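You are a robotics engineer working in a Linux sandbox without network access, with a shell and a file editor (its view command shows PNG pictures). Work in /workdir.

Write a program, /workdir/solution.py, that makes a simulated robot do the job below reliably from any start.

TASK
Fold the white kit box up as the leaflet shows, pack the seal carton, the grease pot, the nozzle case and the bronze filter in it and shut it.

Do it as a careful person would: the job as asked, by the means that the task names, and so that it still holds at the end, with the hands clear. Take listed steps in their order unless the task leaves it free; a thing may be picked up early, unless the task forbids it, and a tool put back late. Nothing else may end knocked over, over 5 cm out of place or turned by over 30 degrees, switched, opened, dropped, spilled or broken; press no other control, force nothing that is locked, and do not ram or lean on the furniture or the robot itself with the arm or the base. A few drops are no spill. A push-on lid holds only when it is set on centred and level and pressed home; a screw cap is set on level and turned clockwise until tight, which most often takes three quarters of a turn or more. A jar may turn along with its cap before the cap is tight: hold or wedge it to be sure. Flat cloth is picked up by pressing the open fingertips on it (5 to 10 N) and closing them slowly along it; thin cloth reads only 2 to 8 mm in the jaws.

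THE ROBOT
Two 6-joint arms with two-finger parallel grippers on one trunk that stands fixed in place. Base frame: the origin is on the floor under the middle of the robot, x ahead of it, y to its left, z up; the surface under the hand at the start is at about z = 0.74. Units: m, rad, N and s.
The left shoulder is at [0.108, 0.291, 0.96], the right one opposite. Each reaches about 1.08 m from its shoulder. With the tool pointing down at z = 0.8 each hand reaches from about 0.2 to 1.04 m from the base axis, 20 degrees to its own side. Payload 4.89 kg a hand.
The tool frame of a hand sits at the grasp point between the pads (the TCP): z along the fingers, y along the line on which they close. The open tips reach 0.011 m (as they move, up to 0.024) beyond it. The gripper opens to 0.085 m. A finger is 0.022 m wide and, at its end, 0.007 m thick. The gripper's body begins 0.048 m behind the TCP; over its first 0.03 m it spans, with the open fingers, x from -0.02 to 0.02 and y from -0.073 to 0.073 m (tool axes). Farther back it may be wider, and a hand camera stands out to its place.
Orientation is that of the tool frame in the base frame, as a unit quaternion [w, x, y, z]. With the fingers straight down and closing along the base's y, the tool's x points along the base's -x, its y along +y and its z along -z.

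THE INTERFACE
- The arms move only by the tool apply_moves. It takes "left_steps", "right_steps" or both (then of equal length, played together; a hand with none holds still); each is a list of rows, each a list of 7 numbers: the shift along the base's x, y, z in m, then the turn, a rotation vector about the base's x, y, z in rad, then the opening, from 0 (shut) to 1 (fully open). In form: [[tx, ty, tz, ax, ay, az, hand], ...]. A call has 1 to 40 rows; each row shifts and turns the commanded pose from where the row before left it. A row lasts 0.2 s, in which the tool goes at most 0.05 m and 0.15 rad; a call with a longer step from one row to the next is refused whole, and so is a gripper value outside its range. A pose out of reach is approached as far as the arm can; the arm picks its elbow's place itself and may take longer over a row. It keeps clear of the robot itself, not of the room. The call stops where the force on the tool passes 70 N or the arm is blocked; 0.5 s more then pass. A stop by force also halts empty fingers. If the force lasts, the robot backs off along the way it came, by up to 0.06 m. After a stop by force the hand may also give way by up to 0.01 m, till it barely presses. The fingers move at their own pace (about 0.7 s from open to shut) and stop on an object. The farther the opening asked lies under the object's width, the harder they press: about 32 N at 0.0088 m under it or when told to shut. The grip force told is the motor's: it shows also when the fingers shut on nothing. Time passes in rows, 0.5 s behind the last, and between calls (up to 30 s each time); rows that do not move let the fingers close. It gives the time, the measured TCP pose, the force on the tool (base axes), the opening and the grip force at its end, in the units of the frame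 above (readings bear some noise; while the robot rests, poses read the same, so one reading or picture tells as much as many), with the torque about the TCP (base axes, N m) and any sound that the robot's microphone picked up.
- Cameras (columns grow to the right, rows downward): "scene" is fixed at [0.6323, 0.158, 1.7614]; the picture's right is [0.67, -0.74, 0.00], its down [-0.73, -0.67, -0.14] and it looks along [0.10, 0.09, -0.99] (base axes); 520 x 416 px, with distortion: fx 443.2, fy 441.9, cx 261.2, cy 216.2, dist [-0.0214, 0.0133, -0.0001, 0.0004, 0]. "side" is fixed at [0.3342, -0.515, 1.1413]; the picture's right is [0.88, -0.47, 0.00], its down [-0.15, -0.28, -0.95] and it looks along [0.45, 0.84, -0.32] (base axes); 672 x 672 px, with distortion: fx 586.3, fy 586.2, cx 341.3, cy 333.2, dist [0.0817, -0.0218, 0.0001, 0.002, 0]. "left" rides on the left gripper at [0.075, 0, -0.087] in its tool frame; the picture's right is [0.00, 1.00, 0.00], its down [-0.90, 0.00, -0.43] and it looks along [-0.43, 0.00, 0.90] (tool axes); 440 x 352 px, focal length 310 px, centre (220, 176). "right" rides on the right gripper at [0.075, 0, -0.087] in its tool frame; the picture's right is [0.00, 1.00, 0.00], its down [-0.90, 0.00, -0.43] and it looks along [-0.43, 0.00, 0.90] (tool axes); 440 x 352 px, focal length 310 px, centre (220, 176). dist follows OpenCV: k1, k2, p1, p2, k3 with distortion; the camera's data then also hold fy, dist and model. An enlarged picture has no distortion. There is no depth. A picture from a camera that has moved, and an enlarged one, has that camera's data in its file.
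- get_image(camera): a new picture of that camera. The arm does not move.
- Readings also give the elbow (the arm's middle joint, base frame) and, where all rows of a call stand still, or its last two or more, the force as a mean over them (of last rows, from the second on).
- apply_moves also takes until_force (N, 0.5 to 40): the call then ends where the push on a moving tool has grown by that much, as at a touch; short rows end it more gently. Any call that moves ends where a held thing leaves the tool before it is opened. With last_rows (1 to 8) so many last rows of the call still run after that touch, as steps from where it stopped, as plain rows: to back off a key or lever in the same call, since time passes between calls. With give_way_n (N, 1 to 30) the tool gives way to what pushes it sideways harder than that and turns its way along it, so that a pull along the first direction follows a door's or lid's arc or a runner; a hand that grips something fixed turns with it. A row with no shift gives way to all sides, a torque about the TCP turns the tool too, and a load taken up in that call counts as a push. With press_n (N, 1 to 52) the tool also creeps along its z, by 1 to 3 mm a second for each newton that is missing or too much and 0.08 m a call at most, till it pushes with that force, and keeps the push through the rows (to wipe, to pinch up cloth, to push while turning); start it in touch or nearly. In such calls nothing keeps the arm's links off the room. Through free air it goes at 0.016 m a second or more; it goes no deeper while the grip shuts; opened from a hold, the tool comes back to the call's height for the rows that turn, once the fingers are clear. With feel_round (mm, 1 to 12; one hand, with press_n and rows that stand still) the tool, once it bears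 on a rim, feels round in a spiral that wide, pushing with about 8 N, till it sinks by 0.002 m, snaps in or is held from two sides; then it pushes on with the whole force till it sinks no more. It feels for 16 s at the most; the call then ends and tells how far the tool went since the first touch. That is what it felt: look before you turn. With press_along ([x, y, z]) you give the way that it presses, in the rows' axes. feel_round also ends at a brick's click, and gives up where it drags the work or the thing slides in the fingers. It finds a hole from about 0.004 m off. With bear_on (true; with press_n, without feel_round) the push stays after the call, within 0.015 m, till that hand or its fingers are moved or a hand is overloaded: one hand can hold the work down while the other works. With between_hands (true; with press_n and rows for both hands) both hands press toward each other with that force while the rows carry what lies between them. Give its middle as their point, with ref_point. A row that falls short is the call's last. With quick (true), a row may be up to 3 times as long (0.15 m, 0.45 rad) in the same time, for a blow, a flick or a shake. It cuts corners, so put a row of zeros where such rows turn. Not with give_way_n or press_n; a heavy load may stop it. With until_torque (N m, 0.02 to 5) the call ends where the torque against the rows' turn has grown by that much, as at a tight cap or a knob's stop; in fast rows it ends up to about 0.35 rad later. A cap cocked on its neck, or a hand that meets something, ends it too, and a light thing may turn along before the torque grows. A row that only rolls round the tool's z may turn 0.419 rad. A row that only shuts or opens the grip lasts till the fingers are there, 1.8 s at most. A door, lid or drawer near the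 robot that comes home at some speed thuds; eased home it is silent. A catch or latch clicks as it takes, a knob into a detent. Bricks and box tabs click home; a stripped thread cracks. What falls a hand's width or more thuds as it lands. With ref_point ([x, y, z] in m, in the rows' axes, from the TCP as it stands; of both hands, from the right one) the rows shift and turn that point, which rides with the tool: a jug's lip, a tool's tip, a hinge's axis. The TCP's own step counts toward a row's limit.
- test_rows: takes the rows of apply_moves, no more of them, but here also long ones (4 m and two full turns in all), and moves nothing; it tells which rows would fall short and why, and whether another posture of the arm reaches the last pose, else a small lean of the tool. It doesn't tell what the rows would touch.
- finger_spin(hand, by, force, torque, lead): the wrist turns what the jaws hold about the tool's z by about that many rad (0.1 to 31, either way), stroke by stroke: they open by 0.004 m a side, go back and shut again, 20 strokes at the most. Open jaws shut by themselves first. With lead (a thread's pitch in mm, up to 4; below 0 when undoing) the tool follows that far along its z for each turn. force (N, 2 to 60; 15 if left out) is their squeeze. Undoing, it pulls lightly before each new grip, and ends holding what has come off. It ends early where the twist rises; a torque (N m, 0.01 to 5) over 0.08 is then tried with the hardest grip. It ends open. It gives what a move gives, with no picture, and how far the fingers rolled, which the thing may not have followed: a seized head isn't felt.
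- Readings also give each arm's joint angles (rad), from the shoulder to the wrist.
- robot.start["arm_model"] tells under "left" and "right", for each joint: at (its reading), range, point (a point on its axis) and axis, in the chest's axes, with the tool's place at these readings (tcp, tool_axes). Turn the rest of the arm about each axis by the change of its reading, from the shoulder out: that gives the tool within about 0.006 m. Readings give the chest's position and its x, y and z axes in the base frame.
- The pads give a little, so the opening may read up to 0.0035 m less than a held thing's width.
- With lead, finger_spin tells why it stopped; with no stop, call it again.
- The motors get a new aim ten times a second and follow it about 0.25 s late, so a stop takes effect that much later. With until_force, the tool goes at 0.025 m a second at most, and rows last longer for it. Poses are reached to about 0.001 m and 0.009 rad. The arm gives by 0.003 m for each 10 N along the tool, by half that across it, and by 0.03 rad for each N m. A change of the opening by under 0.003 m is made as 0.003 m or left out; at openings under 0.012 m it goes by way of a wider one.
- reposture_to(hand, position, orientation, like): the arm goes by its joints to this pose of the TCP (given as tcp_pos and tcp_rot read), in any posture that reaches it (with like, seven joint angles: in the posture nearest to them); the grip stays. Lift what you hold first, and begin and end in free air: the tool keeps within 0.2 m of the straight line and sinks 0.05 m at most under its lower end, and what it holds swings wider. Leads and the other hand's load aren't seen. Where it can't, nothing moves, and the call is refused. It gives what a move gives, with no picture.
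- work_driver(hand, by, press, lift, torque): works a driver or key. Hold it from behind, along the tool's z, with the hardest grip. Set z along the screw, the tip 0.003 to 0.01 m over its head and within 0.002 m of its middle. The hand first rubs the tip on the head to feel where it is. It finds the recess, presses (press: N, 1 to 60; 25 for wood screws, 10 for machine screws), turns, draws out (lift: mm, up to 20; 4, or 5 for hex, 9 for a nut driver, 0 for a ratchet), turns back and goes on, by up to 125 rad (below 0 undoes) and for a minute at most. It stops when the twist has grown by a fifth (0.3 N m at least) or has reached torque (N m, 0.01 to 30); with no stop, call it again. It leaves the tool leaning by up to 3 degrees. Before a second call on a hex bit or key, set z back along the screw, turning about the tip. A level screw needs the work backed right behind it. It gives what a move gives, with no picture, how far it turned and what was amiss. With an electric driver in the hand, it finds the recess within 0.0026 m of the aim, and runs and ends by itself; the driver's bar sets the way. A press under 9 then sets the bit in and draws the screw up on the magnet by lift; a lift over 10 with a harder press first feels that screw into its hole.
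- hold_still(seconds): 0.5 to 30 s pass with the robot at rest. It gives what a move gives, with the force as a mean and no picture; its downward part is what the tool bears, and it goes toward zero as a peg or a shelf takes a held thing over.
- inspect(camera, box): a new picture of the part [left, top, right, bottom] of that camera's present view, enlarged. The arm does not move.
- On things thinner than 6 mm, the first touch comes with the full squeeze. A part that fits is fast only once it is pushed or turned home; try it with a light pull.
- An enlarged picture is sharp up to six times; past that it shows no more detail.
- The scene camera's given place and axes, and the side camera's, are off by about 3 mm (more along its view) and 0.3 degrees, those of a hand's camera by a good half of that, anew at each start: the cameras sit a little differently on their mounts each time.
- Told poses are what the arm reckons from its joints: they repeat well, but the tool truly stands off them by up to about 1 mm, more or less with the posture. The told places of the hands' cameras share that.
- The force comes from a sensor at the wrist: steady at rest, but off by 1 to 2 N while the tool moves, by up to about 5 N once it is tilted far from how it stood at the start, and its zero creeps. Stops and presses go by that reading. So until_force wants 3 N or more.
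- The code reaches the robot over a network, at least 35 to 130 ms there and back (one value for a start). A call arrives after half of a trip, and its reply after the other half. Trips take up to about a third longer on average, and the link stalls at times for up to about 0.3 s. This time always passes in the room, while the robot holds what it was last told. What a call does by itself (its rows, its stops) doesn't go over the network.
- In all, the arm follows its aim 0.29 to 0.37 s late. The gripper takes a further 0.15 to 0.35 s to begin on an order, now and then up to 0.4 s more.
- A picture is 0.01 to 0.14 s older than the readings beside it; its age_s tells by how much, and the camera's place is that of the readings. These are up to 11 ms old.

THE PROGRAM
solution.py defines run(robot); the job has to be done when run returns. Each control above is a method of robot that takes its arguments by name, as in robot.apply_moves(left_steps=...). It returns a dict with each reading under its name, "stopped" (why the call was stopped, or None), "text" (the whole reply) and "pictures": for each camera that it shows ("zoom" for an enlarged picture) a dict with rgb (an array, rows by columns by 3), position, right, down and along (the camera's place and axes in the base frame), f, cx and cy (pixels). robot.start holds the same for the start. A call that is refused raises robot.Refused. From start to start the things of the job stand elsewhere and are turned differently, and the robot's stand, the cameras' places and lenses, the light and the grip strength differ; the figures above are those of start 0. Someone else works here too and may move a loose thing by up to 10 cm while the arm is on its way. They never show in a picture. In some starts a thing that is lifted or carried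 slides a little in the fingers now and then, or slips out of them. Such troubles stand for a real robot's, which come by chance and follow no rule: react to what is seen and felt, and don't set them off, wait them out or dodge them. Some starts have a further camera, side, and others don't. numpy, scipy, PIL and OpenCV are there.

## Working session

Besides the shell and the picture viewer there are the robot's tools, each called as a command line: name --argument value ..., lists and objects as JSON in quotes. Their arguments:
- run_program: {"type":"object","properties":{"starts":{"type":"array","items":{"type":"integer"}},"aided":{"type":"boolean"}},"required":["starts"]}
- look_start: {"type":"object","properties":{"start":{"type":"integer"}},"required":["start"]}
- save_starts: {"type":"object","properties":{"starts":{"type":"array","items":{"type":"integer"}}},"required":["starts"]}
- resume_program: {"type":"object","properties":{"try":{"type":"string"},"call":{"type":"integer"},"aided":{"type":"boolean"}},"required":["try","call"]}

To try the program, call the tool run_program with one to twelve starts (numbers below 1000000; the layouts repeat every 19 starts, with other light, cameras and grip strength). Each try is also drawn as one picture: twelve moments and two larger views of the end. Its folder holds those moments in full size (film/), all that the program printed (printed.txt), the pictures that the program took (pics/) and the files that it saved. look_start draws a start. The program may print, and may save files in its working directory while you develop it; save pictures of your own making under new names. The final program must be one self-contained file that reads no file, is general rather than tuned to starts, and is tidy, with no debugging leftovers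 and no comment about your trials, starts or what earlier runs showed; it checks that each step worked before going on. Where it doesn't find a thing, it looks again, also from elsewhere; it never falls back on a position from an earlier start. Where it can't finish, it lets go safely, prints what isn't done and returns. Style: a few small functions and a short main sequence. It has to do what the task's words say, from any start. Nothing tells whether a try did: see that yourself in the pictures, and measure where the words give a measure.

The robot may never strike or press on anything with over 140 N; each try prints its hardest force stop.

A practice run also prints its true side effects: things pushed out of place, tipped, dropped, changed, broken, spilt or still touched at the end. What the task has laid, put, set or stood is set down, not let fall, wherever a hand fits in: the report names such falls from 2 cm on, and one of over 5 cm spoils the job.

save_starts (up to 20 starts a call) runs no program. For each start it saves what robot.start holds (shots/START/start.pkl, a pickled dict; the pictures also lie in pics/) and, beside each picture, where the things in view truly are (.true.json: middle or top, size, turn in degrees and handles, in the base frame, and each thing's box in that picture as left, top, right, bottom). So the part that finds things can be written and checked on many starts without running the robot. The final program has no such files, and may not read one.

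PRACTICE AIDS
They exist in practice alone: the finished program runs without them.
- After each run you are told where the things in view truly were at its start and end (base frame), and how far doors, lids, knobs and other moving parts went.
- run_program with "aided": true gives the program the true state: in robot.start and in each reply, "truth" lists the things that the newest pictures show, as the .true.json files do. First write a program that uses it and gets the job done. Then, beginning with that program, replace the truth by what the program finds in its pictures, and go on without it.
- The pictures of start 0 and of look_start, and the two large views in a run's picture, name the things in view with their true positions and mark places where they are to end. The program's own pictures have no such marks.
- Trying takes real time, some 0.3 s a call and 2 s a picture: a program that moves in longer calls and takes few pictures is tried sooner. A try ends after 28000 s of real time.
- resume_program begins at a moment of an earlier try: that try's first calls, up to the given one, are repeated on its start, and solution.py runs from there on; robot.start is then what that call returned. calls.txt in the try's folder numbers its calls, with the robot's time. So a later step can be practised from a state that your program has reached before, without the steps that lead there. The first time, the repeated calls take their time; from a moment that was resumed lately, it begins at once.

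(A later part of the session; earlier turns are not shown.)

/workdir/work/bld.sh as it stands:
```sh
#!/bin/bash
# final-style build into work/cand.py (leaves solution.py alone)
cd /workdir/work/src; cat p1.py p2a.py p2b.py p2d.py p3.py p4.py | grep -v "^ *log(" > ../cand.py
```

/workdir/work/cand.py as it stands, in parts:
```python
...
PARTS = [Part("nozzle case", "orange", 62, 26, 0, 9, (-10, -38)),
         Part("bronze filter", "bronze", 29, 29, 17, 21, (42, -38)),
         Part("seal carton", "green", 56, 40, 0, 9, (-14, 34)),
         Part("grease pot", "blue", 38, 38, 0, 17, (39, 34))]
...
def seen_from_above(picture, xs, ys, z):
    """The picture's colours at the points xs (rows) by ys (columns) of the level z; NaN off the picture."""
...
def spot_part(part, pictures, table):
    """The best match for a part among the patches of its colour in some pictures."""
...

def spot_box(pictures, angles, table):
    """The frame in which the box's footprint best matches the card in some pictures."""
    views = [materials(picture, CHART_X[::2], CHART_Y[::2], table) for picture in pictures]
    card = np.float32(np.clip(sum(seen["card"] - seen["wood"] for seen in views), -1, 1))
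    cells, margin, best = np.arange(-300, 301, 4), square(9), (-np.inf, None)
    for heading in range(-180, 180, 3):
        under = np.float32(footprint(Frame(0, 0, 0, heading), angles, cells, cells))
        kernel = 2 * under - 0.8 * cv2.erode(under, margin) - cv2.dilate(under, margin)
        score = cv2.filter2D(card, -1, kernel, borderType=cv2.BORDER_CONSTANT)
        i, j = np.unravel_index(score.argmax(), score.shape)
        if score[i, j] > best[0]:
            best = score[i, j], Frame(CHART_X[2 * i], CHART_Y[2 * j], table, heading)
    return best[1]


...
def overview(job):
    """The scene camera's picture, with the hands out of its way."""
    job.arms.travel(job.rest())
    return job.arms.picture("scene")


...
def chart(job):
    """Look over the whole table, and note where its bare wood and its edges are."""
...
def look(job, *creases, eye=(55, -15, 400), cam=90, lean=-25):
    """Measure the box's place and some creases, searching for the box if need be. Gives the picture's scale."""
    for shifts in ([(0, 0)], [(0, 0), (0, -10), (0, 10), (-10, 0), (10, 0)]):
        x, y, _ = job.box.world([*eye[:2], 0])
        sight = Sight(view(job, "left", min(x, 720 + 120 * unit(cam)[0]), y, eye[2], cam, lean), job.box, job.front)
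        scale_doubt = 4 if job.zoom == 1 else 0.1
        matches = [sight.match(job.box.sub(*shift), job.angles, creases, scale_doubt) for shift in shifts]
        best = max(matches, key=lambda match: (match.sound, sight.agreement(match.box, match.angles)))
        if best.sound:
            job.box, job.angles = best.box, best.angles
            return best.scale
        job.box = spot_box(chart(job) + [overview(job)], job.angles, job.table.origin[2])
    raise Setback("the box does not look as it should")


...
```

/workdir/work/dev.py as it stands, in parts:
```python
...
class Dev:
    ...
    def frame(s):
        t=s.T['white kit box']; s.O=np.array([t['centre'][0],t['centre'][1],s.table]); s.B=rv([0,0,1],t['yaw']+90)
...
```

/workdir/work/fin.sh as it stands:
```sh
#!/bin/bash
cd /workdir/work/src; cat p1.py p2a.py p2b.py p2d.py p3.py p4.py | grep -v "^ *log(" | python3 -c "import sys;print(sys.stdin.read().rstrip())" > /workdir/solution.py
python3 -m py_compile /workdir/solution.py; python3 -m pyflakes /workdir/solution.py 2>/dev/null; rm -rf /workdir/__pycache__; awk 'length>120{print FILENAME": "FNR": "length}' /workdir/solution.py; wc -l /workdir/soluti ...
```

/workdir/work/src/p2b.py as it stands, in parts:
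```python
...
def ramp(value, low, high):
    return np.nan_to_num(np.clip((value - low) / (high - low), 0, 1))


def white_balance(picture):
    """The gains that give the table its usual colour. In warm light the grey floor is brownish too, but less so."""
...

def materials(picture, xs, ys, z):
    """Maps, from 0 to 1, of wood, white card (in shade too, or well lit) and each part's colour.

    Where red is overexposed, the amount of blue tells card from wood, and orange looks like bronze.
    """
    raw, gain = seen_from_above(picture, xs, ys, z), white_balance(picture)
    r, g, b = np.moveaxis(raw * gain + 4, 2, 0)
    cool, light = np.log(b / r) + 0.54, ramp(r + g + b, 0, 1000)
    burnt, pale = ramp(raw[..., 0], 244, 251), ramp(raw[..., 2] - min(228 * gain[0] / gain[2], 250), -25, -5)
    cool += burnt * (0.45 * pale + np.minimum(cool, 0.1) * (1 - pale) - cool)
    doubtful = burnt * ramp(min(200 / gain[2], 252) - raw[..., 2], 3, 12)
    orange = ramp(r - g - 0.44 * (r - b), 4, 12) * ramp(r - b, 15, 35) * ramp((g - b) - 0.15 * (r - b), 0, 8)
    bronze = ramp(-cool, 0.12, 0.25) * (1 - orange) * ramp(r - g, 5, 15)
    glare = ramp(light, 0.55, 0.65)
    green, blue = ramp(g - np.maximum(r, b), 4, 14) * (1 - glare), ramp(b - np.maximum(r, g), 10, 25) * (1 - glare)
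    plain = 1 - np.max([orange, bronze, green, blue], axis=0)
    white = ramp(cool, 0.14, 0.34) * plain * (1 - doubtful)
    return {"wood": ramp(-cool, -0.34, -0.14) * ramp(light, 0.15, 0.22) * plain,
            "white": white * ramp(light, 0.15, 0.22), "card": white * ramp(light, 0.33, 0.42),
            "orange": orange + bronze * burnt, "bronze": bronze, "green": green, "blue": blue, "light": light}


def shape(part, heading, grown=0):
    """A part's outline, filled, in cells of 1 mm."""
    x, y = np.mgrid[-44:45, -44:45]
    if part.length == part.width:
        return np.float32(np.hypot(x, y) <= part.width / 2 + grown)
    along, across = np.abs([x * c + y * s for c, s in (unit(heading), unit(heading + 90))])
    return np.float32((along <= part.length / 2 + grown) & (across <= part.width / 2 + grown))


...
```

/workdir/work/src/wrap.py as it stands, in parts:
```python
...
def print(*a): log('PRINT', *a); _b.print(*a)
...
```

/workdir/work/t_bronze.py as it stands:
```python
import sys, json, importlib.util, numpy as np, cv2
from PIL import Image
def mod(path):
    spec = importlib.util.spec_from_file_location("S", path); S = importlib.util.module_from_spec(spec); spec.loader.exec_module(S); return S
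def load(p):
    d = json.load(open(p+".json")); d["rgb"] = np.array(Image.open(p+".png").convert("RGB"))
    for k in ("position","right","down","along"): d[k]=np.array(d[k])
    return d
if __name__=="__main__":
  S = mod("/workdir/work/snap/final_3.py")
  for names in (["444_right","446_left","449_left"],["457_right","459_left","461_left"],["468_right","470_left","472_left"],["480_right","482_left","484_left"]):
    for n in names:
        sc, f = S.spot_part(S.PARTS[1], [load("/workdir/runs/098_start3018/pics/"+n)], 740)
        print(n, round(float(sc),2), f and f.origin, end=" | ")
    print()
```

View /workdir/work/v.png

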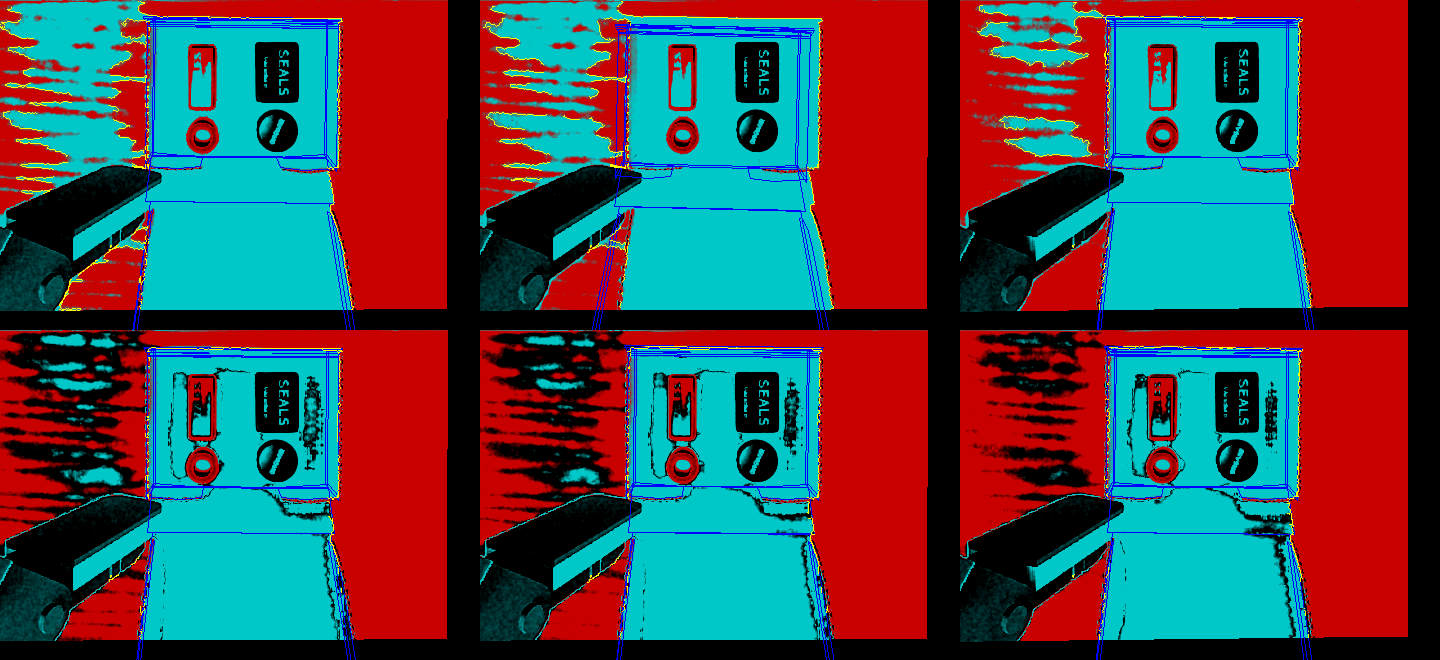

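```bash
cd /workdir/work; python3 - <<'EOF'
s=open("src/p2b.py").read()
a=s.index("def materials"); b=s.index("def shape")
s=s[:a]+'''def materials(picture, xs, ys, z):
    """Maps, from 0 to 1, of wood, white card (in shade too, or well lit) and each part's colour.

    Where red is overexposed, only the amount of blue tells card from wood, and orange looks like bronze.
    """
    raw, gain = seen_from_above(picture, xs, ys, z), white_balance(picture)
    r, g, b = np.moveaxis(raw * gain + 4, 2, 0)
    cool, light = np.log(b / r) + 0.54, ramp(r + g + b, 0, 1000)
    burnt = ramp(raw[..., 0], 244, 251)
    pale = ramp(raw[..., 2] - min(228 * gain[0] / gain[2], 250), -25, -5)
    too_dim_for_card = burnt * ramp(min(200 / gain[2], 252) - raw[..., 2], 3, 12)
    cool += burnt * (0.45 * pale + np.minimum(cool, 0.1) * (1 - pale) - cool)
    orange = ramp(r - g - 0.44 * (r - b), 4, 12) * ramp(r - b, 15, 35) * ramp((g - b) - 0.15 * (r - b), 0, 8)
    bronze = ramp(-cool, 0.12, 0.25) * (1 - orange) * np.maximum(ramp(r - g, 5, 15), burnt)
    glare = ramp(light, 0.55, 0.65)
    green, blue = ramp(g - np.maximum(r, b), 4, 14) * (1 - glare), ramp(b - np.maximum(r, g), 10, 25) * (1 - glare)
    green *= 1 - burnt
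    plain = 1 - np.max([orange, bronze, green, blue], axis=0)
    white = ramp(cool, 0.14, 0.34) * plain * (1 - too_dim_for_card)
    return {"wood": ramp(-cool, -0.34, -0.14) * ramp(light, 0.15, 0.22) * plain,
            "white": white * ramp(light, 0.15, 0.22), "card": white * ramp(light, 0.33, 0.42),
            "orange": orange + bronze * burnt, "bronze": bronze, "green": green, "blue": blue, "light": light}


'''+s[b:]
s=s.replace('''    glare = ramp(light, 0.55, 0.65)
''','''    glare = np.maximum(ramp(light, 0.55, 0.65), burnt)
''').replace("    green *= 1 - burnt\n","")
open("src/p2b.py","w").write(s)
s=open("src/p2d.py").read()
old='''def spot_box(pictures, angles, table):
    """The frame in which the box's footprint best matches the card in some pictures."""
'''
new='''def spot_box(pictures, angles, table, last=None):
    """The frame in which the box's footprint best matches the card in some pictures.

    A folded box looks much the same from both ends, so it keeps within a quarter turn of its last frame.
    """
'''
assert old in s
s=s.replace(old,new).replace("    for heading in range(-180, 180, 3):\n","    for heading in last.heading + np.arange(-81, 82, 3) if angles else range(-180, 180, 3):\n")
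open("src/p2d.py","w").write(s)
s=open("src/p3.py").read()
old="job.box = spot_box(chart(job) + [overview(job)], job.angles, job.table.origin[2])"
assert old in s
s=s.replace(old,"job.box = spot_box(chart(job) + [overview(job)], job.angles, job.table.origin[2], job.box)")
open("src/p3.py","w").write(s)
EOF
./bld.sh; timeout 300 python3 t_stress.py cand.py orig,b215,b235,warm,warmb,cool 10;  timeout 250 python3 t_pstress.py cand.py orig,b215,warm
```

```text
== orig 227 bad 6 mean [0.27 0.3 ] sd [1.49 1.65]
   217 4023 real ['right front ear'] off -6 3 -0.1
   218 4023 real ['right side', 'right back ear'] off -4 -1 1.0
   220 4023 real ['right front ear'] off -5 3 -0.1
   221 4023 real ['right side', 'right back ear'] off -4 3 -0.1
   222 4023 real ['right front ear'] off -4 4 -0.2
   223 4023 real ['right side', 'right back ear'] off -3 4 -0.2
== b215 135 bad 0 mean [0.34 0.37] sd [1.34 1.73]
== b235 135 bad 5 mean [0.39 0.4 ] sd [1.41 1.83]
   18 2007 look_across ['left wing'] unsound rim2131 exp1260 off 4 0 -0.3
   19 2007 look_across ['left wing'] unsound rim1472 exp935 off 5 -3 -0.7
   169 2016 look_across ['right side', 'right back ear'] right side 28/88
   171 2016 look_across ['right side', 'right back ear'] right side 26/88 right back ear 6/86
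   197 2017 look_across ['right front ear'] right front ear -9/78
== warm 135 bad 1 mean [0.36 0.39] sd [1.44 1.8 ]
   36 2008 look_across ['left front ear'] unsound rim1098 exp1483 off 5 1 -2.5
== warmb 135 bad 0 mean [0.33 0.4 ] sd [1.34 1.78]
== cool 135 bad 0 mean [0.31 0.44] sd [1.35 1.72]
orig  chart | nozzle 0.65 0.76 0.90 e6 | bronze 0.75 0.80 0.97 e4 | seal c 0.83 0.86 0.96 e5 | grease 0.75 0.89 0.97 e4 
orig  close | nozzle 0.25 0.81 0.92 e4 | bronze 0.77 0.80 0.89 e5 | seal c 0.84 0.87 0.91 e5 | grease 0.89 0.91 0.97 e3 
b215  chart | nozzle 0.50 0.53 0.74 e4 | bronze 0.66 0.79 0.88 e5 | seal c 0.83 0.88 0.95 e6 | grease 0.78 0.92 0.97 e4 
b215  close | nozzle 0.24 0.86 0.91 e7 | bronze 0.77 0.85 0.90 e5 | seal c 0.84 0.86 0.90 e5 | grease 0.89 0.91 0.96 e3 
warm  chart | nozzle 0.44 0.71 0.83 e6 | bronze 0.00 0.79 0.90 e999 | seal c 0.83 0.86 0.96 e5 | grease 0.75 0.89 0.97 e4 
warm  close | nozzle 0.25 0.87 0.91 e4 | bronze 0.77 0.83 0.89 e5 | seal c 0.84 0.86 0.90 e5 | grease 0.89 0.91 0.97 e3 
```

```bash
cd /workdir/work; python3 - <<'EOF'
import glob, numpy as np
from t_bronze import mod, load
from PIL import Image
S=mod("cand.py")
p=load(sorted(glob.glob("/workdir/runs/101_start4023/pics/*_scene.png"))[-1][:-4])
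print(S.spot_part(S.PARTS[0],[p],740)[0], S.WOOD/S.white_balance(p))
xs,ys=np.arange(480,600,.4),np.arange(-60,60,.4)
raw=S.seen_from_above(p,xs,ys,749); m=S.materials(p,xs,ys,749); print(raw[150,150],raw[140,170],raw[165,135])
a=np.zeros((416,1120,3),np.uint8); a[:,:520]=p["rgb"]; a[:300,520:820]=np.nan_to_num(raw); a[:300,820:]=255*np.dstack([np.minimum(m["orange"],1),m["bronze"],m["card"]])
Image.fromarray(a).save("v.png")
for f in sorted(glob.glob("/workdir/runs/102_start4023/pics/5*_scene.png"))[:2]:
    q=load(f[:-4]); print([round(float(S.spot_part(part,[q],740)[0]),2) for part in S.PARTS])
for n in (("505_right","507_left","509_left"),("515_right","517_left","519_left")):
    P=[load("/workdir/runs/102_start4023/pics/"+k) for k in n]; print([round(float(S.spot_part(part,P,740)[0]),2) for part in S.PARTS])
EOF
```

```text
0 [195. 160. 112.]
[252.42188 235.84375 200.96875] [251.22656 237.67188 202.25781] [254.95312 238.8125  195.875  ]
[0.83, 0.0, 0.89, 0.94]
[0.8, 0.0, 0.89, 0.94]
[0.82, 0.91, 0.88, 0.92]
[0.83, 0.94, 0.9, 0.95]
```

View /workdir/work/v.png

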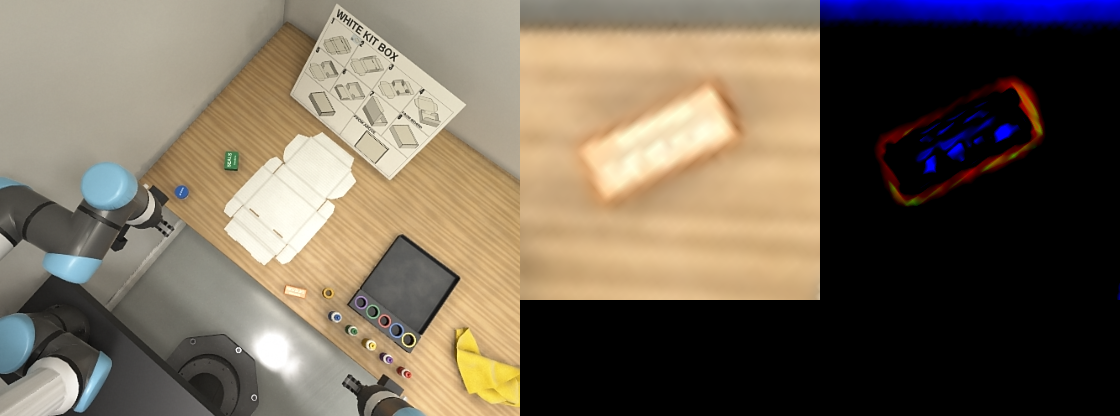

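```bash
cd /workdir/work; ./fin.sh; cp ../solution.py snap/final_6.py; rm -rf snap/src_f6; cp -r src snap/src_f6
```

```text
1064 /workdir/solution.py
```

run_program --starts '[4023,5020,5021,5022,5023,5024,5025,5026,5027,5028,5030,5049]'

```text
start 4023: the program ran to its end; ended at 1060 s after 441 calls; force stops 0; side effects: none; picture: runs/103_start4023/film.png
truly, at the start (base frame, m): white kit box middle [0.707, 0.187, 0.741], turned -93.0 degrees; seal carton middle [0.729, 0.395, 0.749], turned 36.0 degrees; white kit box inside top [0.709, 0.187, 0.743], turned -93.0 degrees; grease pot middle [0.558, 0.447, 0.75], turned -159.0 degrees; nozzle case middle [0.54, 0.001, 0.749], turned -64.0 degrees; bronze filter middle [0.595, -0.074, 0.751], turned -8.0 degrees; blue flush bottle middle [0.553, -0.124, 0.782], turned 22.0 degrees; green primer bottle middle [0.553, -0.182, 0.777], turned 22.0 degrees; yellow oil bottle middle [0.553, -0.24, 0.779], turned 22.0 degrees; purple threadlocker bottle middle [0.553, -0.298, 0.775], turned 22.0 degrees; black caddy middle [0.735, -0.24, 0.753], turned 0.0 degrees; white kit box right front ear middle [0.608, 0.085, 0.741], turned to -0.0 degrees (shut 90.0, open 0.0); white kit box left front ear middle [0.621, 0.3, 0.741], turned to -0.0 degrees (shut 90.0, open 0.0); red sealant bottle middle [0.553, -0.356, 0.775], turned 22.0 degrees; white kit box right side middle [0.701, 0.079, 0.741], turned to 0.0 degrees (shut 90.0, open 0.0); white kit box inner wall middle [0.567, 0.195, 0.741], turned to 0.0 degrees (shut 90.0, open 0.0)
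truly, at the end (base frame, m): white kit box middle [0.586, 0.162, 0.741], turned -91.0 degrees; seal carton middle [0.568, 0.195, 0.752], turned 0.0 degrees; white kit box inside top [0.588, 0.162, 0.743], turned -91.0 degrees; grease pot middle [0.622, 0.196, 0.753], turned 158.0 degrees; nozzle case middle [0.574, 0.122, 0.752], turned 180.0 degrees; bronze filter middle [0.629, 0.122, 0.754], turned -7.0 degrees; yellow oil bottle middle [0.553, -0.24, 0.779], turned 22.0 degrees; green primer bottle middle [0.553, -0.182, 0.777], turned 22.0 degrees; purple threadlocker bottle middle [0.553, -0.298, 0.775], turned 22.0 degrees; blue flush bottle middle [0.553, -0.124, 0.782], turned 22.0 degrees; white kit box left front ear middle [0.521, 0.222, 0.763], turned to 89.5 degrees (shut 90.0, open 0.0); red sealant bottle middle [0.553, -0.356, 0.775], turned 22.0 degrees; white kit box left side middle [0.587, 0.249, 0.763], turned to 89.1 degrees (shut 90.0, open 0.0); white kit box left lid wing middle [0.591, 0.243, 0.768], turned to 94.4 degrees (shut 90.0, open 0.0); white kit box wall top middle [0.52, 0.163, 0.785], turned to 89.8 degrees (shut 90.0, open 0.0); white kit box front wall middle [0.517, 0.163, 0.763], turned to 89.3 degrees (shut 90.0, open 0.0)
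truly, parts that move: white kit box right front ear turns from 90 (shut) to 0 (open) degrees: -0 at the start, -47.5 to 169.2 on the way, 89.5 at the end; white kit box left front ear turns from 90 (shut) to 0 (open) degrees: -0 at the start, -37.5 to 167.2 on the way, 89.5 at the end; white kit box right side turns from 90 (shut) to 0 (open) degrees: 0 at the start, 0 to 151.2 on the way, 89.5 at the end; white kit box inner wall turns from 90 (shut) to 0 (open) degrees: 0 at the start, 0 to 108.7 on the way, 89.2 at the end; white kit box wall top turns from 90 (shut) to 0 (open) degrees: -0 at the start, -0 to 94.1 on the way, 89.8 at the end; white kit box front wall turns from 90 (shut) to 0 (open) degrees: -0 at the start, -0 to 90 on the way, 89.3 at the end; white kit box left side turns from 90 (shut) to 0 (open) degrees: 0 at the start, 0 to 148.7 on the way, 89.1 at the end; white kit box left back ear turns from 90 (shut) to 0 (open) degrees: 0 at the start, -37.4 to 168.3 on the way, 89.3 at the end
The box is folded, packed and shut.

start 5020: the program ran to its end; ended at 1071 s after 451 calls; force stops 0; side effects: none; picture: runs/103_start5020/film.png
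truly, at the start (base frame, m): white kit box middle [0.675, 0.186, 0.741], turned -93.0 degrees; seal carton middle [0.583, 0.409, 0.749], turned 168.0 degrees; white kit box inside top [0.677, 0.186, 0.743], turned -93.0 degrees; grease pot middle [0.53, 0.321, 0.75], turned -32.0 degrees; nozzle case middle [0.597, -0.019, 0.749], turned 96.0 degrees; bronze filter middle [0.713, -0.102, 0.751], turned -120.0 degrees; blue flush bottle middle [0.553, -0.124, 0.782], turned 22.0 degrees; green primer bottle middle [0.553, -0.182, 0.777], turned 22.0 degrees; yellow oil bottle middle [0.553, -0.24, 0.779], turned 22.0 degrees; white kit box right front ear middle [0.576, 0.083, 0.741], turned to -0.0 degrees (shut 90.0, open 0.0); white kit box right side middle [0.669, 0.078, 0.741], turned to 0.0 degrees (shut 90.0, open 0.0); black caddy middle [0.735, -0.24, 0.753], turned 0.0 degrees; purple threadlocker bottle middle [0.553, -0.298, 0.775], turned 22.0 degrees; white kit box left front ear middle [0.589, 0.299, 0.741], turned to -0.0 degrees (shut 90.0, open 0.0); white kit box right back ear middle [0.759, 0.073, 0.741], turned to 0.0 degrees (shut 90.0, open 0.0); red sealant bottle middle [0.553, -0.356, 0.775], turned 22.0 degrees
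truly, at the end (base frame, m): white kit box middle [0.582, 0.162, 0.741], turned -91.0 degrees; seal carton middle [0.564, 0.197, 0.752], turned 179.0 degrees; white kit box inside top [0.584, 0.162, 0.743], turned -91.0 degrees; grease pot middle [0.622, 0.195, 0.753], turned -33.0 degrees; nozzle case middle [0.571, 0.123, 0.752], turned -1.0 degrees; bronze filter middle [0.624, 0.123, 0.754], turned -151.0 degrees; yellow oil bottle middle [0.553, -0.24, 0.779], turned 22.0 degrees; green primer bottle middle [0.553, -0.182, 0.777], turned 22.0 degrees; purple threadlocker bottle middle [0.553, -0.298, 0.775], turned 22.0 degrees; blue flush bottle middle [0.553, -0.124, 0.782], turned 22.0 degrees; white kit box left front ear middle [0.517, 0.223, 0.763], turned to 89.5 degrees (shut 90.0, open 0.0); red sealant bottle middle [0.553, -0.356, 0.775], turned 22.0 degrees; white kit box left side middle [0.583, 0.249, 0.763], turned to 89.8 degrees (shut 90.0, open 0.0); white kit box left lid wing middle [0.587, 0.243, 0.768], turned to 93.7 degrees (shut 90.0, open 0.0); white kit box wall top middle [0.516, 0.163, 0.785], turned to 88.5 degrees (shut 90.0, open 0.0); white kit box lid flap middle [0.524, 0.163, 0.767], turned to 86.4 degrees (shut 90.0, open 0.0)
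truly, parts that move: white kit box right front ear turns from 90 (shut) to 0 (open) degrees: -0 at the start, -27.9 to 172 on the way, 89.5 at the end; white kit box right side turns from 90 (shut) to 0 (open) degrees: 0 at the start, 0 to 146.3 on the way, 89.1 at the end; white kit box left front ear turns from 90 (shut) to 0 (open) degrees: -0 at the start, -54.9 to 166.9 on the way, 89.5 at the end; white kit box right back ear turns from 90 (shut) to 0 (open) degrees: 0 at the start, -27.9 to 172 on the way, 89.3 at the end; white kit box inner wall turns from 90 (shut) to 0 (open) degrees: 0 at the start, -0.1 to 109 on the way, 90.5 at the end; white kit box wall top turns from 90 (shut) to 0 (open) degrees: -0 at the start, -0.5 to 97.7 on the way, 88.5 at the end; white kit box front wall turns from 90 (shut) to 0 (open) degrees: -0 at the start, -0.1 to 89.9 on the way, 89.3 at the end; white kit box left side turns from 90 (shut) to 0 (open) degrees: 0 at the start, 0 to 153.3 on the way, 89.8 at the end
The box is folded, packed and shut.

start 5021: the program ran to its end; ended at 1133 s after 473 calls; force stops 0; side effects: none; picture: runs/103_start5021/film.png
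truly, at the start (base frame, m): white kit box middle [0.63, 0.208, 0.741], turned -68.0 degrees; seal carton middle [0.555, 0.422, 0.749], turned 85.0 degrees; white kit box inside top [0.631, 0.209, 0.743], turned -68.0 degrees; grease pot middle [0.678, 0.416, 0.75], turned 35.0 degrees; nozzle case middle [0.505, 0.003, 0.749], turned 152.0 degrees; bronze filter middle [0.575, -0.045, 0.751], turned -18.0 degrees; blue flush bottle middle [0.503, -0.074, 0.782], turned 22.0 degrees; green primer bottle middle [0.503, -0.132, 0.777], turned 22.0 degrees; black caddy middle [0.685, -0.19, 0.753], turned 0.0 degrees; yellow oil bottle middle [0.503, -0.19, 0.779], turned 22.0 degrees; purple threadlocker bottle middle [0.503, -0.248, 0.775], turned 22.0 degrees; white kit box right front ear middle [0.584, 0.073, 0.741], turned to -0.0 degrees (shut 90.0, open 0.0); red sealant bottle middle [0.503, -0.306, 0.775], turned 22.0 degrees; white kit box right side middle [0.67, 0.108, 0.741], turned to 0.0 degrees (shut 90.0, open 0.0); white kit box left side middle [0.589, 0.308, 0.741], turned to 0.0 degrees (shut 90.0, open 0.0); white kit box left back ear middle [0.673, 0.342, 0.741], turned to 0.0 degrees (shut 90.0, open 0.0)
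truly, at the end (base frame, m): white kit box middle [0.54, 0.161, 0.741], turned -90.0 degrees; seal carton middle [0.524, 0.196, 0.752], turned 0.0 degrees; white kit box inside top [0.542, 0.161, 0.743], turned -90.0 degrees; grease pot middle [0.578, 0.195, 0.753], turned 36.0 degrees; nozzle case middle [0.527, 0.124, 0.752], turned -179.0 degrees; bronze filter middle [0.582, 0.124, 0.754], turned -48.0 degrees; yellow oil bottle middle [0.503, -0.19, 0.779], turned 22.0 degrees; purple threadlocker bottle middle [0.503, -0.248, 0.775], turned 22.0 degrees; green primer bottle middle [0.503, -0.132, 0.777], turned 22.0 degrees; red sealant bottle middle [0.503, -0.306, 0.775], turned 22.0 degrees; blue flush bottle middle [0.503, -0.074, 0.782], turned 22.0 degrees; white kit box left front ear middle [0.474, 0.22, 0.763], turned to 89.5 degrees (shut 90.0, open 0.0); white kit box left lid wing middle [0.545, 0.242, 0.768], turned to 92.7 degrees (shut 90.0, open 0.0); white kit box left side middle [0.54, 0.247, 0.763], turned to 89.8 degrees (shut 90.0, open 0.0); white kit box wall top middle [0.474, 0.161, 0.785], turned to 90.4 degrees (shut 90.0, open 0.0); white kit box lid flap middle [0.482, 0.161, 0.767], turned to 86.1 degrees (shut 90.0, open 0.0)
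truly, parts that move: white kit box right front ear turns from 90 (shut) to 0 (open) degrees: -0 at the start, -37.1 to 167.1 on the way, 89.5 at the end; white kit box right side turns from 90 (shut) to 0 (open) degrees: 0 at the start, 0 to 148.6 on the way, 89.4 at the end; white kit box left side turns from 90 (shut) to 0 (open) degrees: 0 at the start, 0 to 151.8 on the way, 89.8 at the end; white kit box left back ear turns from 90 (shut) to 0 (open) degrees: 0 at the start, -49.3 to 168.6 on the way, 89.3 at the end; white kit box left front ear turns from 90 (shut) to 0 (open) degrees: -0 at the start, -49.4 to 168 on the way, 89.5 at the end; white kit box wall top turns from 90 (shut) to 0 (open) degrees: -0 at the start, -0.2 to 97.9 on the way, 90.4 at the end; white kit box front wall turns from 90 (shut) to 0 (open) degrees: -0 at the start, -0.1 to 89.9 on the way, 89.3 at the end; white kit box inner wall turns from 90 (shut) to 0 (open) degrees: 0 at the start, 0 to 108.3 on the way, 88.7 at the end
The box is folded, packed and shut.

start 5022: the program ran to its end; ended at 1084 s after 445 calls; force stops 0; side effects: none; picture: runs/103_start5022/film.png
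truly, at the start (base frame, m): white kit box middle [0.507, 0.195, 0.741], turned -90.0 degrees; seal carton middle [0.558, 0.423, 0.749], turned 97.0 degrees; white kit box inside top [0.509, 0.195, 0.743], turned -90.0 degrees; grease pot middle [0.456, 0.372, 0.75], turned 35.0 degrees; nozzle case middle [0.618, 0.023, 0.749], turned -130.0 degrees; bronze filter middle [0.458, 0.002, 0.751], turned -62.0 degrees; white kit box left front ear middle [0.414, 0.302, 0.741], turned to -0.0 degrees (shut 90.0, open 0.0); white kit box left side middle [0.506, 0.303, 0.741], turned to 0.0 degrees (shut 90.0, open 0.0); white kit box left back ear middle [0.597, 0.304, 0.741], turned to 0.0 degrees (shut 90.0, open 0.0); blue flush bottle middle [0.453, -0.074, 0.782], turned 22.0 degrees; white kit box right back ear middle [0.598, 0.088, 0.741], turned to 0.0 degrees (shut 90.0, open 0.0); white kit box front wall middle [0.417, 0.194, 0.741], turned to -0.0 degrees (shut 90.0, open 0.0); white kit box right side middle [0.508, 0.087, 0.741], turned to 0.0 degrees (shut 90.0, open 0.0); white kit box wall top middle [0.392, 0.194, 0.741], turned to -0.0 degrees (shut 90.0, open 0.0); white kit box inner wall middle [0.367, 0.194, 0.741], turned to -0.0 degrees (shut 90.0, open 0.0); green primer bottle middle [0.453, -0.132, 0.777], turned 22.0 degrees
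truly, at the end (base frame, m): white kit box middle [0.501, 0.16, 0.741], turned -90.0 degrees; seal carton middle [0.482, 0.196, 0.752], turned -1.0 degrees; white kit box inside top [0.503, 0.16, 0.743], turned -90.0 degrees; grease pot middle [0.537, 0.195, 0.753], turned 112.0 degrees; nozzle case middle [0.487, 0.122, 0.752], turned -179.0 degrees; bronze filter middle [0.543, 0.123, 0.754], turned -136.0 degrees; yellow oil bottle middle [0.453, -0.19, 0.779], turned 22.0 degrees; purple threadlocker bottle middle [0.453, -0.248, 0.775], turned 22.0 degrees; green primer bottle middle [0.453, -0.132, 0.777], turned 22.0 degrees; red sealant bottle middle [0.453, -0.306, 0.775], turned 22.0 degrees; white kit box left lid wing middle [0.506, 0.241, 0.768], turned to 93.0 degrees (shut 90.0, open 0.0); white kit box left side middle [0.501, 0.246, 0.763], turned to 89.6 degrees (shut 90.0, open 0.0); blue flush bottle middle [0.453, -0.074, 0.782], turned 22.0 degrees; white kit box left front ear middle [0.435, 0.22, 0.763], turned to 89.5 degrees (shut 90.0, open 0.0); black caddy middle [0.635, -0.19, 0.753], turned 0.0 degrees; white kit box wall top middle [0.435, 0.16, 0.785], turned to 89.7 degrees (shut 90.0, open 0.0)
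truly, parts that move: white kit box left front ear turns from 90 (shut) to 0 (open) degrees: -0 at the start, -41.2 to 169 on the way, 89.5 at the end; white kit box left side turns from 90 (shut) to 0 (open) degrees: 0 at the start, 0 to 149.6 on the way, 89.6 at the end; white kit box left back ear turns from 90 (shut) to 0 (open) degrees: 0 at the start, -41.2 to 170.8 on the way, 89.3 at the end; white kit box right back ear turns from 90 (shut) to 0 (open) degrees: 0 at the start, -38.4 to 167.9 on the way, 89.3 at the end; white kit box front wall turns from 90 (shut) to 0 (open) degrees: -0 at the start, -0.1 to 89.9 on the way, 89.3 at the end; white kit box right side turns from 90 (shut) to 0 (open) degrees: 0 at the start, 0 to 148.9 on the way, 89.6 at the end; white kit box wall top turns from 90 (shut) to 0 (open) degrees: -0 at the start, -0.6 to 98.1 on the way, 89.7 at the end; white kit box inner wall turns from 90 (shut) to 0 (open) degrees: -0 at the start, -0.1 to 107.4 on the way, 89.4 at the end
The box is folded, packed and shut.

start 5023: the program ran to its end; ended at 1097 s after 446 calls; force stops 0; side effects: none; picture: runs/103_start5023/film.png
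truly, at the start (base frame, m): white kit box middle [0.647, 0.076, 0.741], turned -101.0 degrees; seal carton middle [0.645, 0.393, 0.749], turned -2.0 degrees; white kit box inside top [0.649, 0.076, 0.743], turned -101.0 degrees; grease pot middle [0.7, 0.288, 0.75], turned 132.0 degrees; nozzle case middle [0.506, -0.065, 0.749], turned -21.0 degrees; bronze filter middle [0.76, -0.071, 0.753], turned 65.0 degrees; white kit box left front ear middle [0.577, 0.2, 0.741], turned to 0.0 degrees (shut 90.0, open 0.0); blue flush bottle middle [0.503, -0.124, 0.782], turned 22.0 degrees; green primer bottle middle [0.503, -0.182, 0.777], turned 22.0 degrees; white kit box left side middle [0.668, 0.182, 0.741], turned to 0.0 degrees (shut 90.0, open 0.0); white kit box right side middle [0.626, -0.03, 0.741], turned to 0.0 degrees (shut 90.0, open 0.0); yellow oil bottle middle [0.503, -0.24, 0.779], turned 22.0 degrees; black caddy middle [0.685, -0.24, 0.753], turned 0.0 degrees; white kit box right back ear middle [0.714, -0.048, 0.742], turned to 0.0 degrees (shut 90.0, open 0.0); white kit box right front ear middle [0.535, -0.012, 0.741], turned to -0.0 degrees (shut 90.0, open 0.0); purple threadlocker bottle middle [0.503, -0.298, 0.775], turned 22.0 degrees
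truly, at the end (base frame, m): white kit box middle [0.535, 0.165, 0.741], turned -91.0 degrees; seal carton middle [0.518, 0.199, 0.752], turned 0.0 degrees; white kit box inside top [0.537, 0.165, 0.743], turned -91.0 degrees; grease pot middle [0.574, 0.2, 0.753], turned 133.0 degrees; nozzle case middle [0.522, 0.128, 0.752], turned 180.0 degrees; bronze filter middle [0.576, 0.128, 0.754], turned 66.0 degrees; yellow oil bottle middle [0.503, -0.24, 0.779], turned 22.0 degrees; green primer bottle middle [0.503, -0.182, 0.777], turned 22.0 degrees; purple threadlocker bottle middle [0.503, -0.298, 0.775], turned 22.0 degrees; blue flush bottle middle [0.503, -0.124, 0.782], turned 22.0 degrees; white kit box left front ear middle [0.47, 0.226, 0.763], turned to 89.5 degrees (shut 90.0, open 0.0); white kit box left lid wing middle [0.541, 0.246, 0.768], turned to 93.6 degrees (shut 90.0, open 0.0); white kit box left side middle [0.536, 0.252, 0.763], turned to 89.3 degrees (shut 90.0, open 0.0); red sealant bottle middle [0.503, -0.356, 0.775], turned 22.0 degrees; white kit box wall top middle [0.469, 0.166, 0.785], turned to 87.8 degrees (shut 90.0, open 0.0); white kit box lid flap middle [0.477, 0.166, 0.767], turned to 86.4 degrees (shut 90.0, open 0.0)
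truly, parts that move: white kit box left front ear turns from 90 (shut) to 0 (open) degrees: 0 at the start, -42.3 to 168.9 on the way, 89.5 at the end; white kit box left side turns from 90 (shut) to 0 (open) degrees: 0 at the start, 0 to 149.9 on the way, 89.3 at the end; white kit box right side turns from 90 (shut) to 0 (open) degrees: 0 at the start, 0 to 146.6 on the way, 89.1 at the end; white kit box right back ear turns from 90 (shut) to 0 (open) degrees: 0 at the start, -28.2 to 170 on the way, 89.4 at the end; white kit box right front ear turns from 90 (shut) to 0 (open) degrees: -0 at the start, -28.2 to 168.8 on the way, 89.5 at the end; white kit box inner wall turns from 90 (shut) to 0 (open) degrees: 0 at the start, 0 to 108.6 on the way, 91.2 at the end; white kit box wall top turns from 90 (shut) to 0 (open) degrees: 0 at the start, -0.1 to 95.5 on the way, 87.8 at the end; white kit box front wall turns from 90 (shut) to 0 (open) degrees: -0 at the start, -0.1 to 89.9 on the way, 89.3 at the end
Trouble (set the parts aside): the grease pot is not held squarely.
The box is folded, packed and shut.

start 5024: the program ran to its end; ended at 1061 s after 443 calls; force stops 0; side effects: none; picture: runs/103_start5024/film.png
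truly, at the start (base frame, m): white kit box middle [0.683, 0.107, 0.741], turned -107.0 degrees; seal carton middle [0.654, 0.416, 0.749], turned -110.0 degrees; white kit box inside top [0.685, 0.107, 0.743], turned -107.0 degrees; grease pot middle [0.752, 0.343, 0.75], turned 106.0 degrees; nozzle case middle [0.579, -0.064, 0.749], turned -173.0 degrees; bronze filter middle [0.759, -0.074, 0.751], turned -104.0 degrees; blue flush bottle middle [0.503, -0.124, 0.782], turned 22.0 degrees; black caddy middle [0.685, -0.24, 0.753], turned 0.0 degrees; green primer bottle middle [0.503, -0.182, 0.777], turned 22.0 degrees; white kit box right side middle [0.651, 0.004, 0.741], turned to 0.0 degrees (shut 90.0, open 0.0); white kit box right back ear middle [0.738, -0.022, 0.741], turned to 0.0 degrees (shut 90.0, open 0.0); yellow oil bottle middle [0.503, -0.24, 0.779], turned 22.0 degrees; white kit box left front ear middle [0.626, 0.238, 0.741], turned to -0.0 degrees (shut 90.0, open 0.0); white kit box inner wall middle [0.549, 0.148, 0.741], turned to 0.0 degrees (shut 90.0, open 0.0); white kit box right front ear middle [0.563, 0.031, 0.741], turned to -0.0 degrees (shut 90.0, open 0.0); white kit box wall top middle [0.572, 0.141, 0.741], turned to -0.0 degrees (shut 90.0, open 0.0)
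truly, at the end (base frame, m): white kit box middle [0.535, 0.164, 0.741], turned -91.0 degrees; seal carton middle [0.517, 0.199, 0.752], turned 179.0 degrees; white kit box inside top [0.537, 0.164, 0.743], turned -91.0 degrees; grease pot middle [0.574, 0.199, 0.753], turned 106.0 degrees; nozzle case middle [0.52, 0.126, 0.752], turned 180.0 degrees; bronze filter middle [0.578, 0.127, 0.754], turned -105.0 degrees; yellow oil bottle middle [0.503, -0.24, 0.779], turned 22.0 degrees; green primer bottle middle [0.503, -0.182, 0.777], turned 22.0 degrees; purple threadlocker bottle middle [0.503, -0.298, 0.775], turned 22.0 degrees; blue flush bottle middle [0.503, -0.124, 0.782], turned 22.0 degrees; white kit box left front ear middle [0.47, 0.224, 0.763], turned to 89.5 degrees (shut 90.0, open 0.0); white kit box left lid wing middle [0.54, 0.245, 0.768], turned to 93.5 degrees (shut 90.0, open 0.0); red sealant bottle middle [0.503, -0.356, 0.775], turned 22.0 degrees; white kit box left side middle [0.536, 0.25, 0.763], turned to 89.2 degrees (shut 90.0, open 0.0); white kit box wall top middle [0.469, 0.164, 0.785], turned to 89.3 degrees (shut 90.0, open 0.0); white kit box lid flap middle [0.477, 0.164, 0.767], turned to 86.5 degrees (shut 90.0, open 0.0)
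truly, parts that move: white kit box right side turns from 90 (shut) to 0 (open) degrees: 0 at the start, 0 to 148.2 on the way, 89.1 at the end; white kit box right back ear turns from 90 (shut) to 0 (open) degrees: 0 at the start, -35.4 to 167 on the way, 89.3 at the end; white kit box left front ear turns from 90 (shut) to 0 (open) degrees: -0 at the start, -43.6 to 169 on the way, 89.5 at the end; white kit box inner wall turns from 90 (shut) to 0 (open) degrees: 0 at the start, 0 to 109.1 on the way, 89.8 at the end; white kit box right front ear turns from 90 (shut) to 0 (open) degrees: -0 at the start, -35.4 to 167.1 on the way, 89.5 at the end; white kit box wall top turns from 90 (shut) to 0 (open) degrees: -0 at the start, -0.3 to 94 on the way, 89.3 at the end; white kit box front wall turns from 90 (shut) to 0 (open) degrees: -0 at the start, -0.1 to 90 on the way, 89.3 at the end; white kit box left side turns from 90 (shut) to 0 (open) degrees: 0 at the start, 0 to 150.2 on the way, 89.2 at the end
The box is folded, packed and shut.

start 5025: the program ran to its end; ended at 1165 s after 477 calls; force stops 0; side effects: none; picture: runs/103_start5025/film.png
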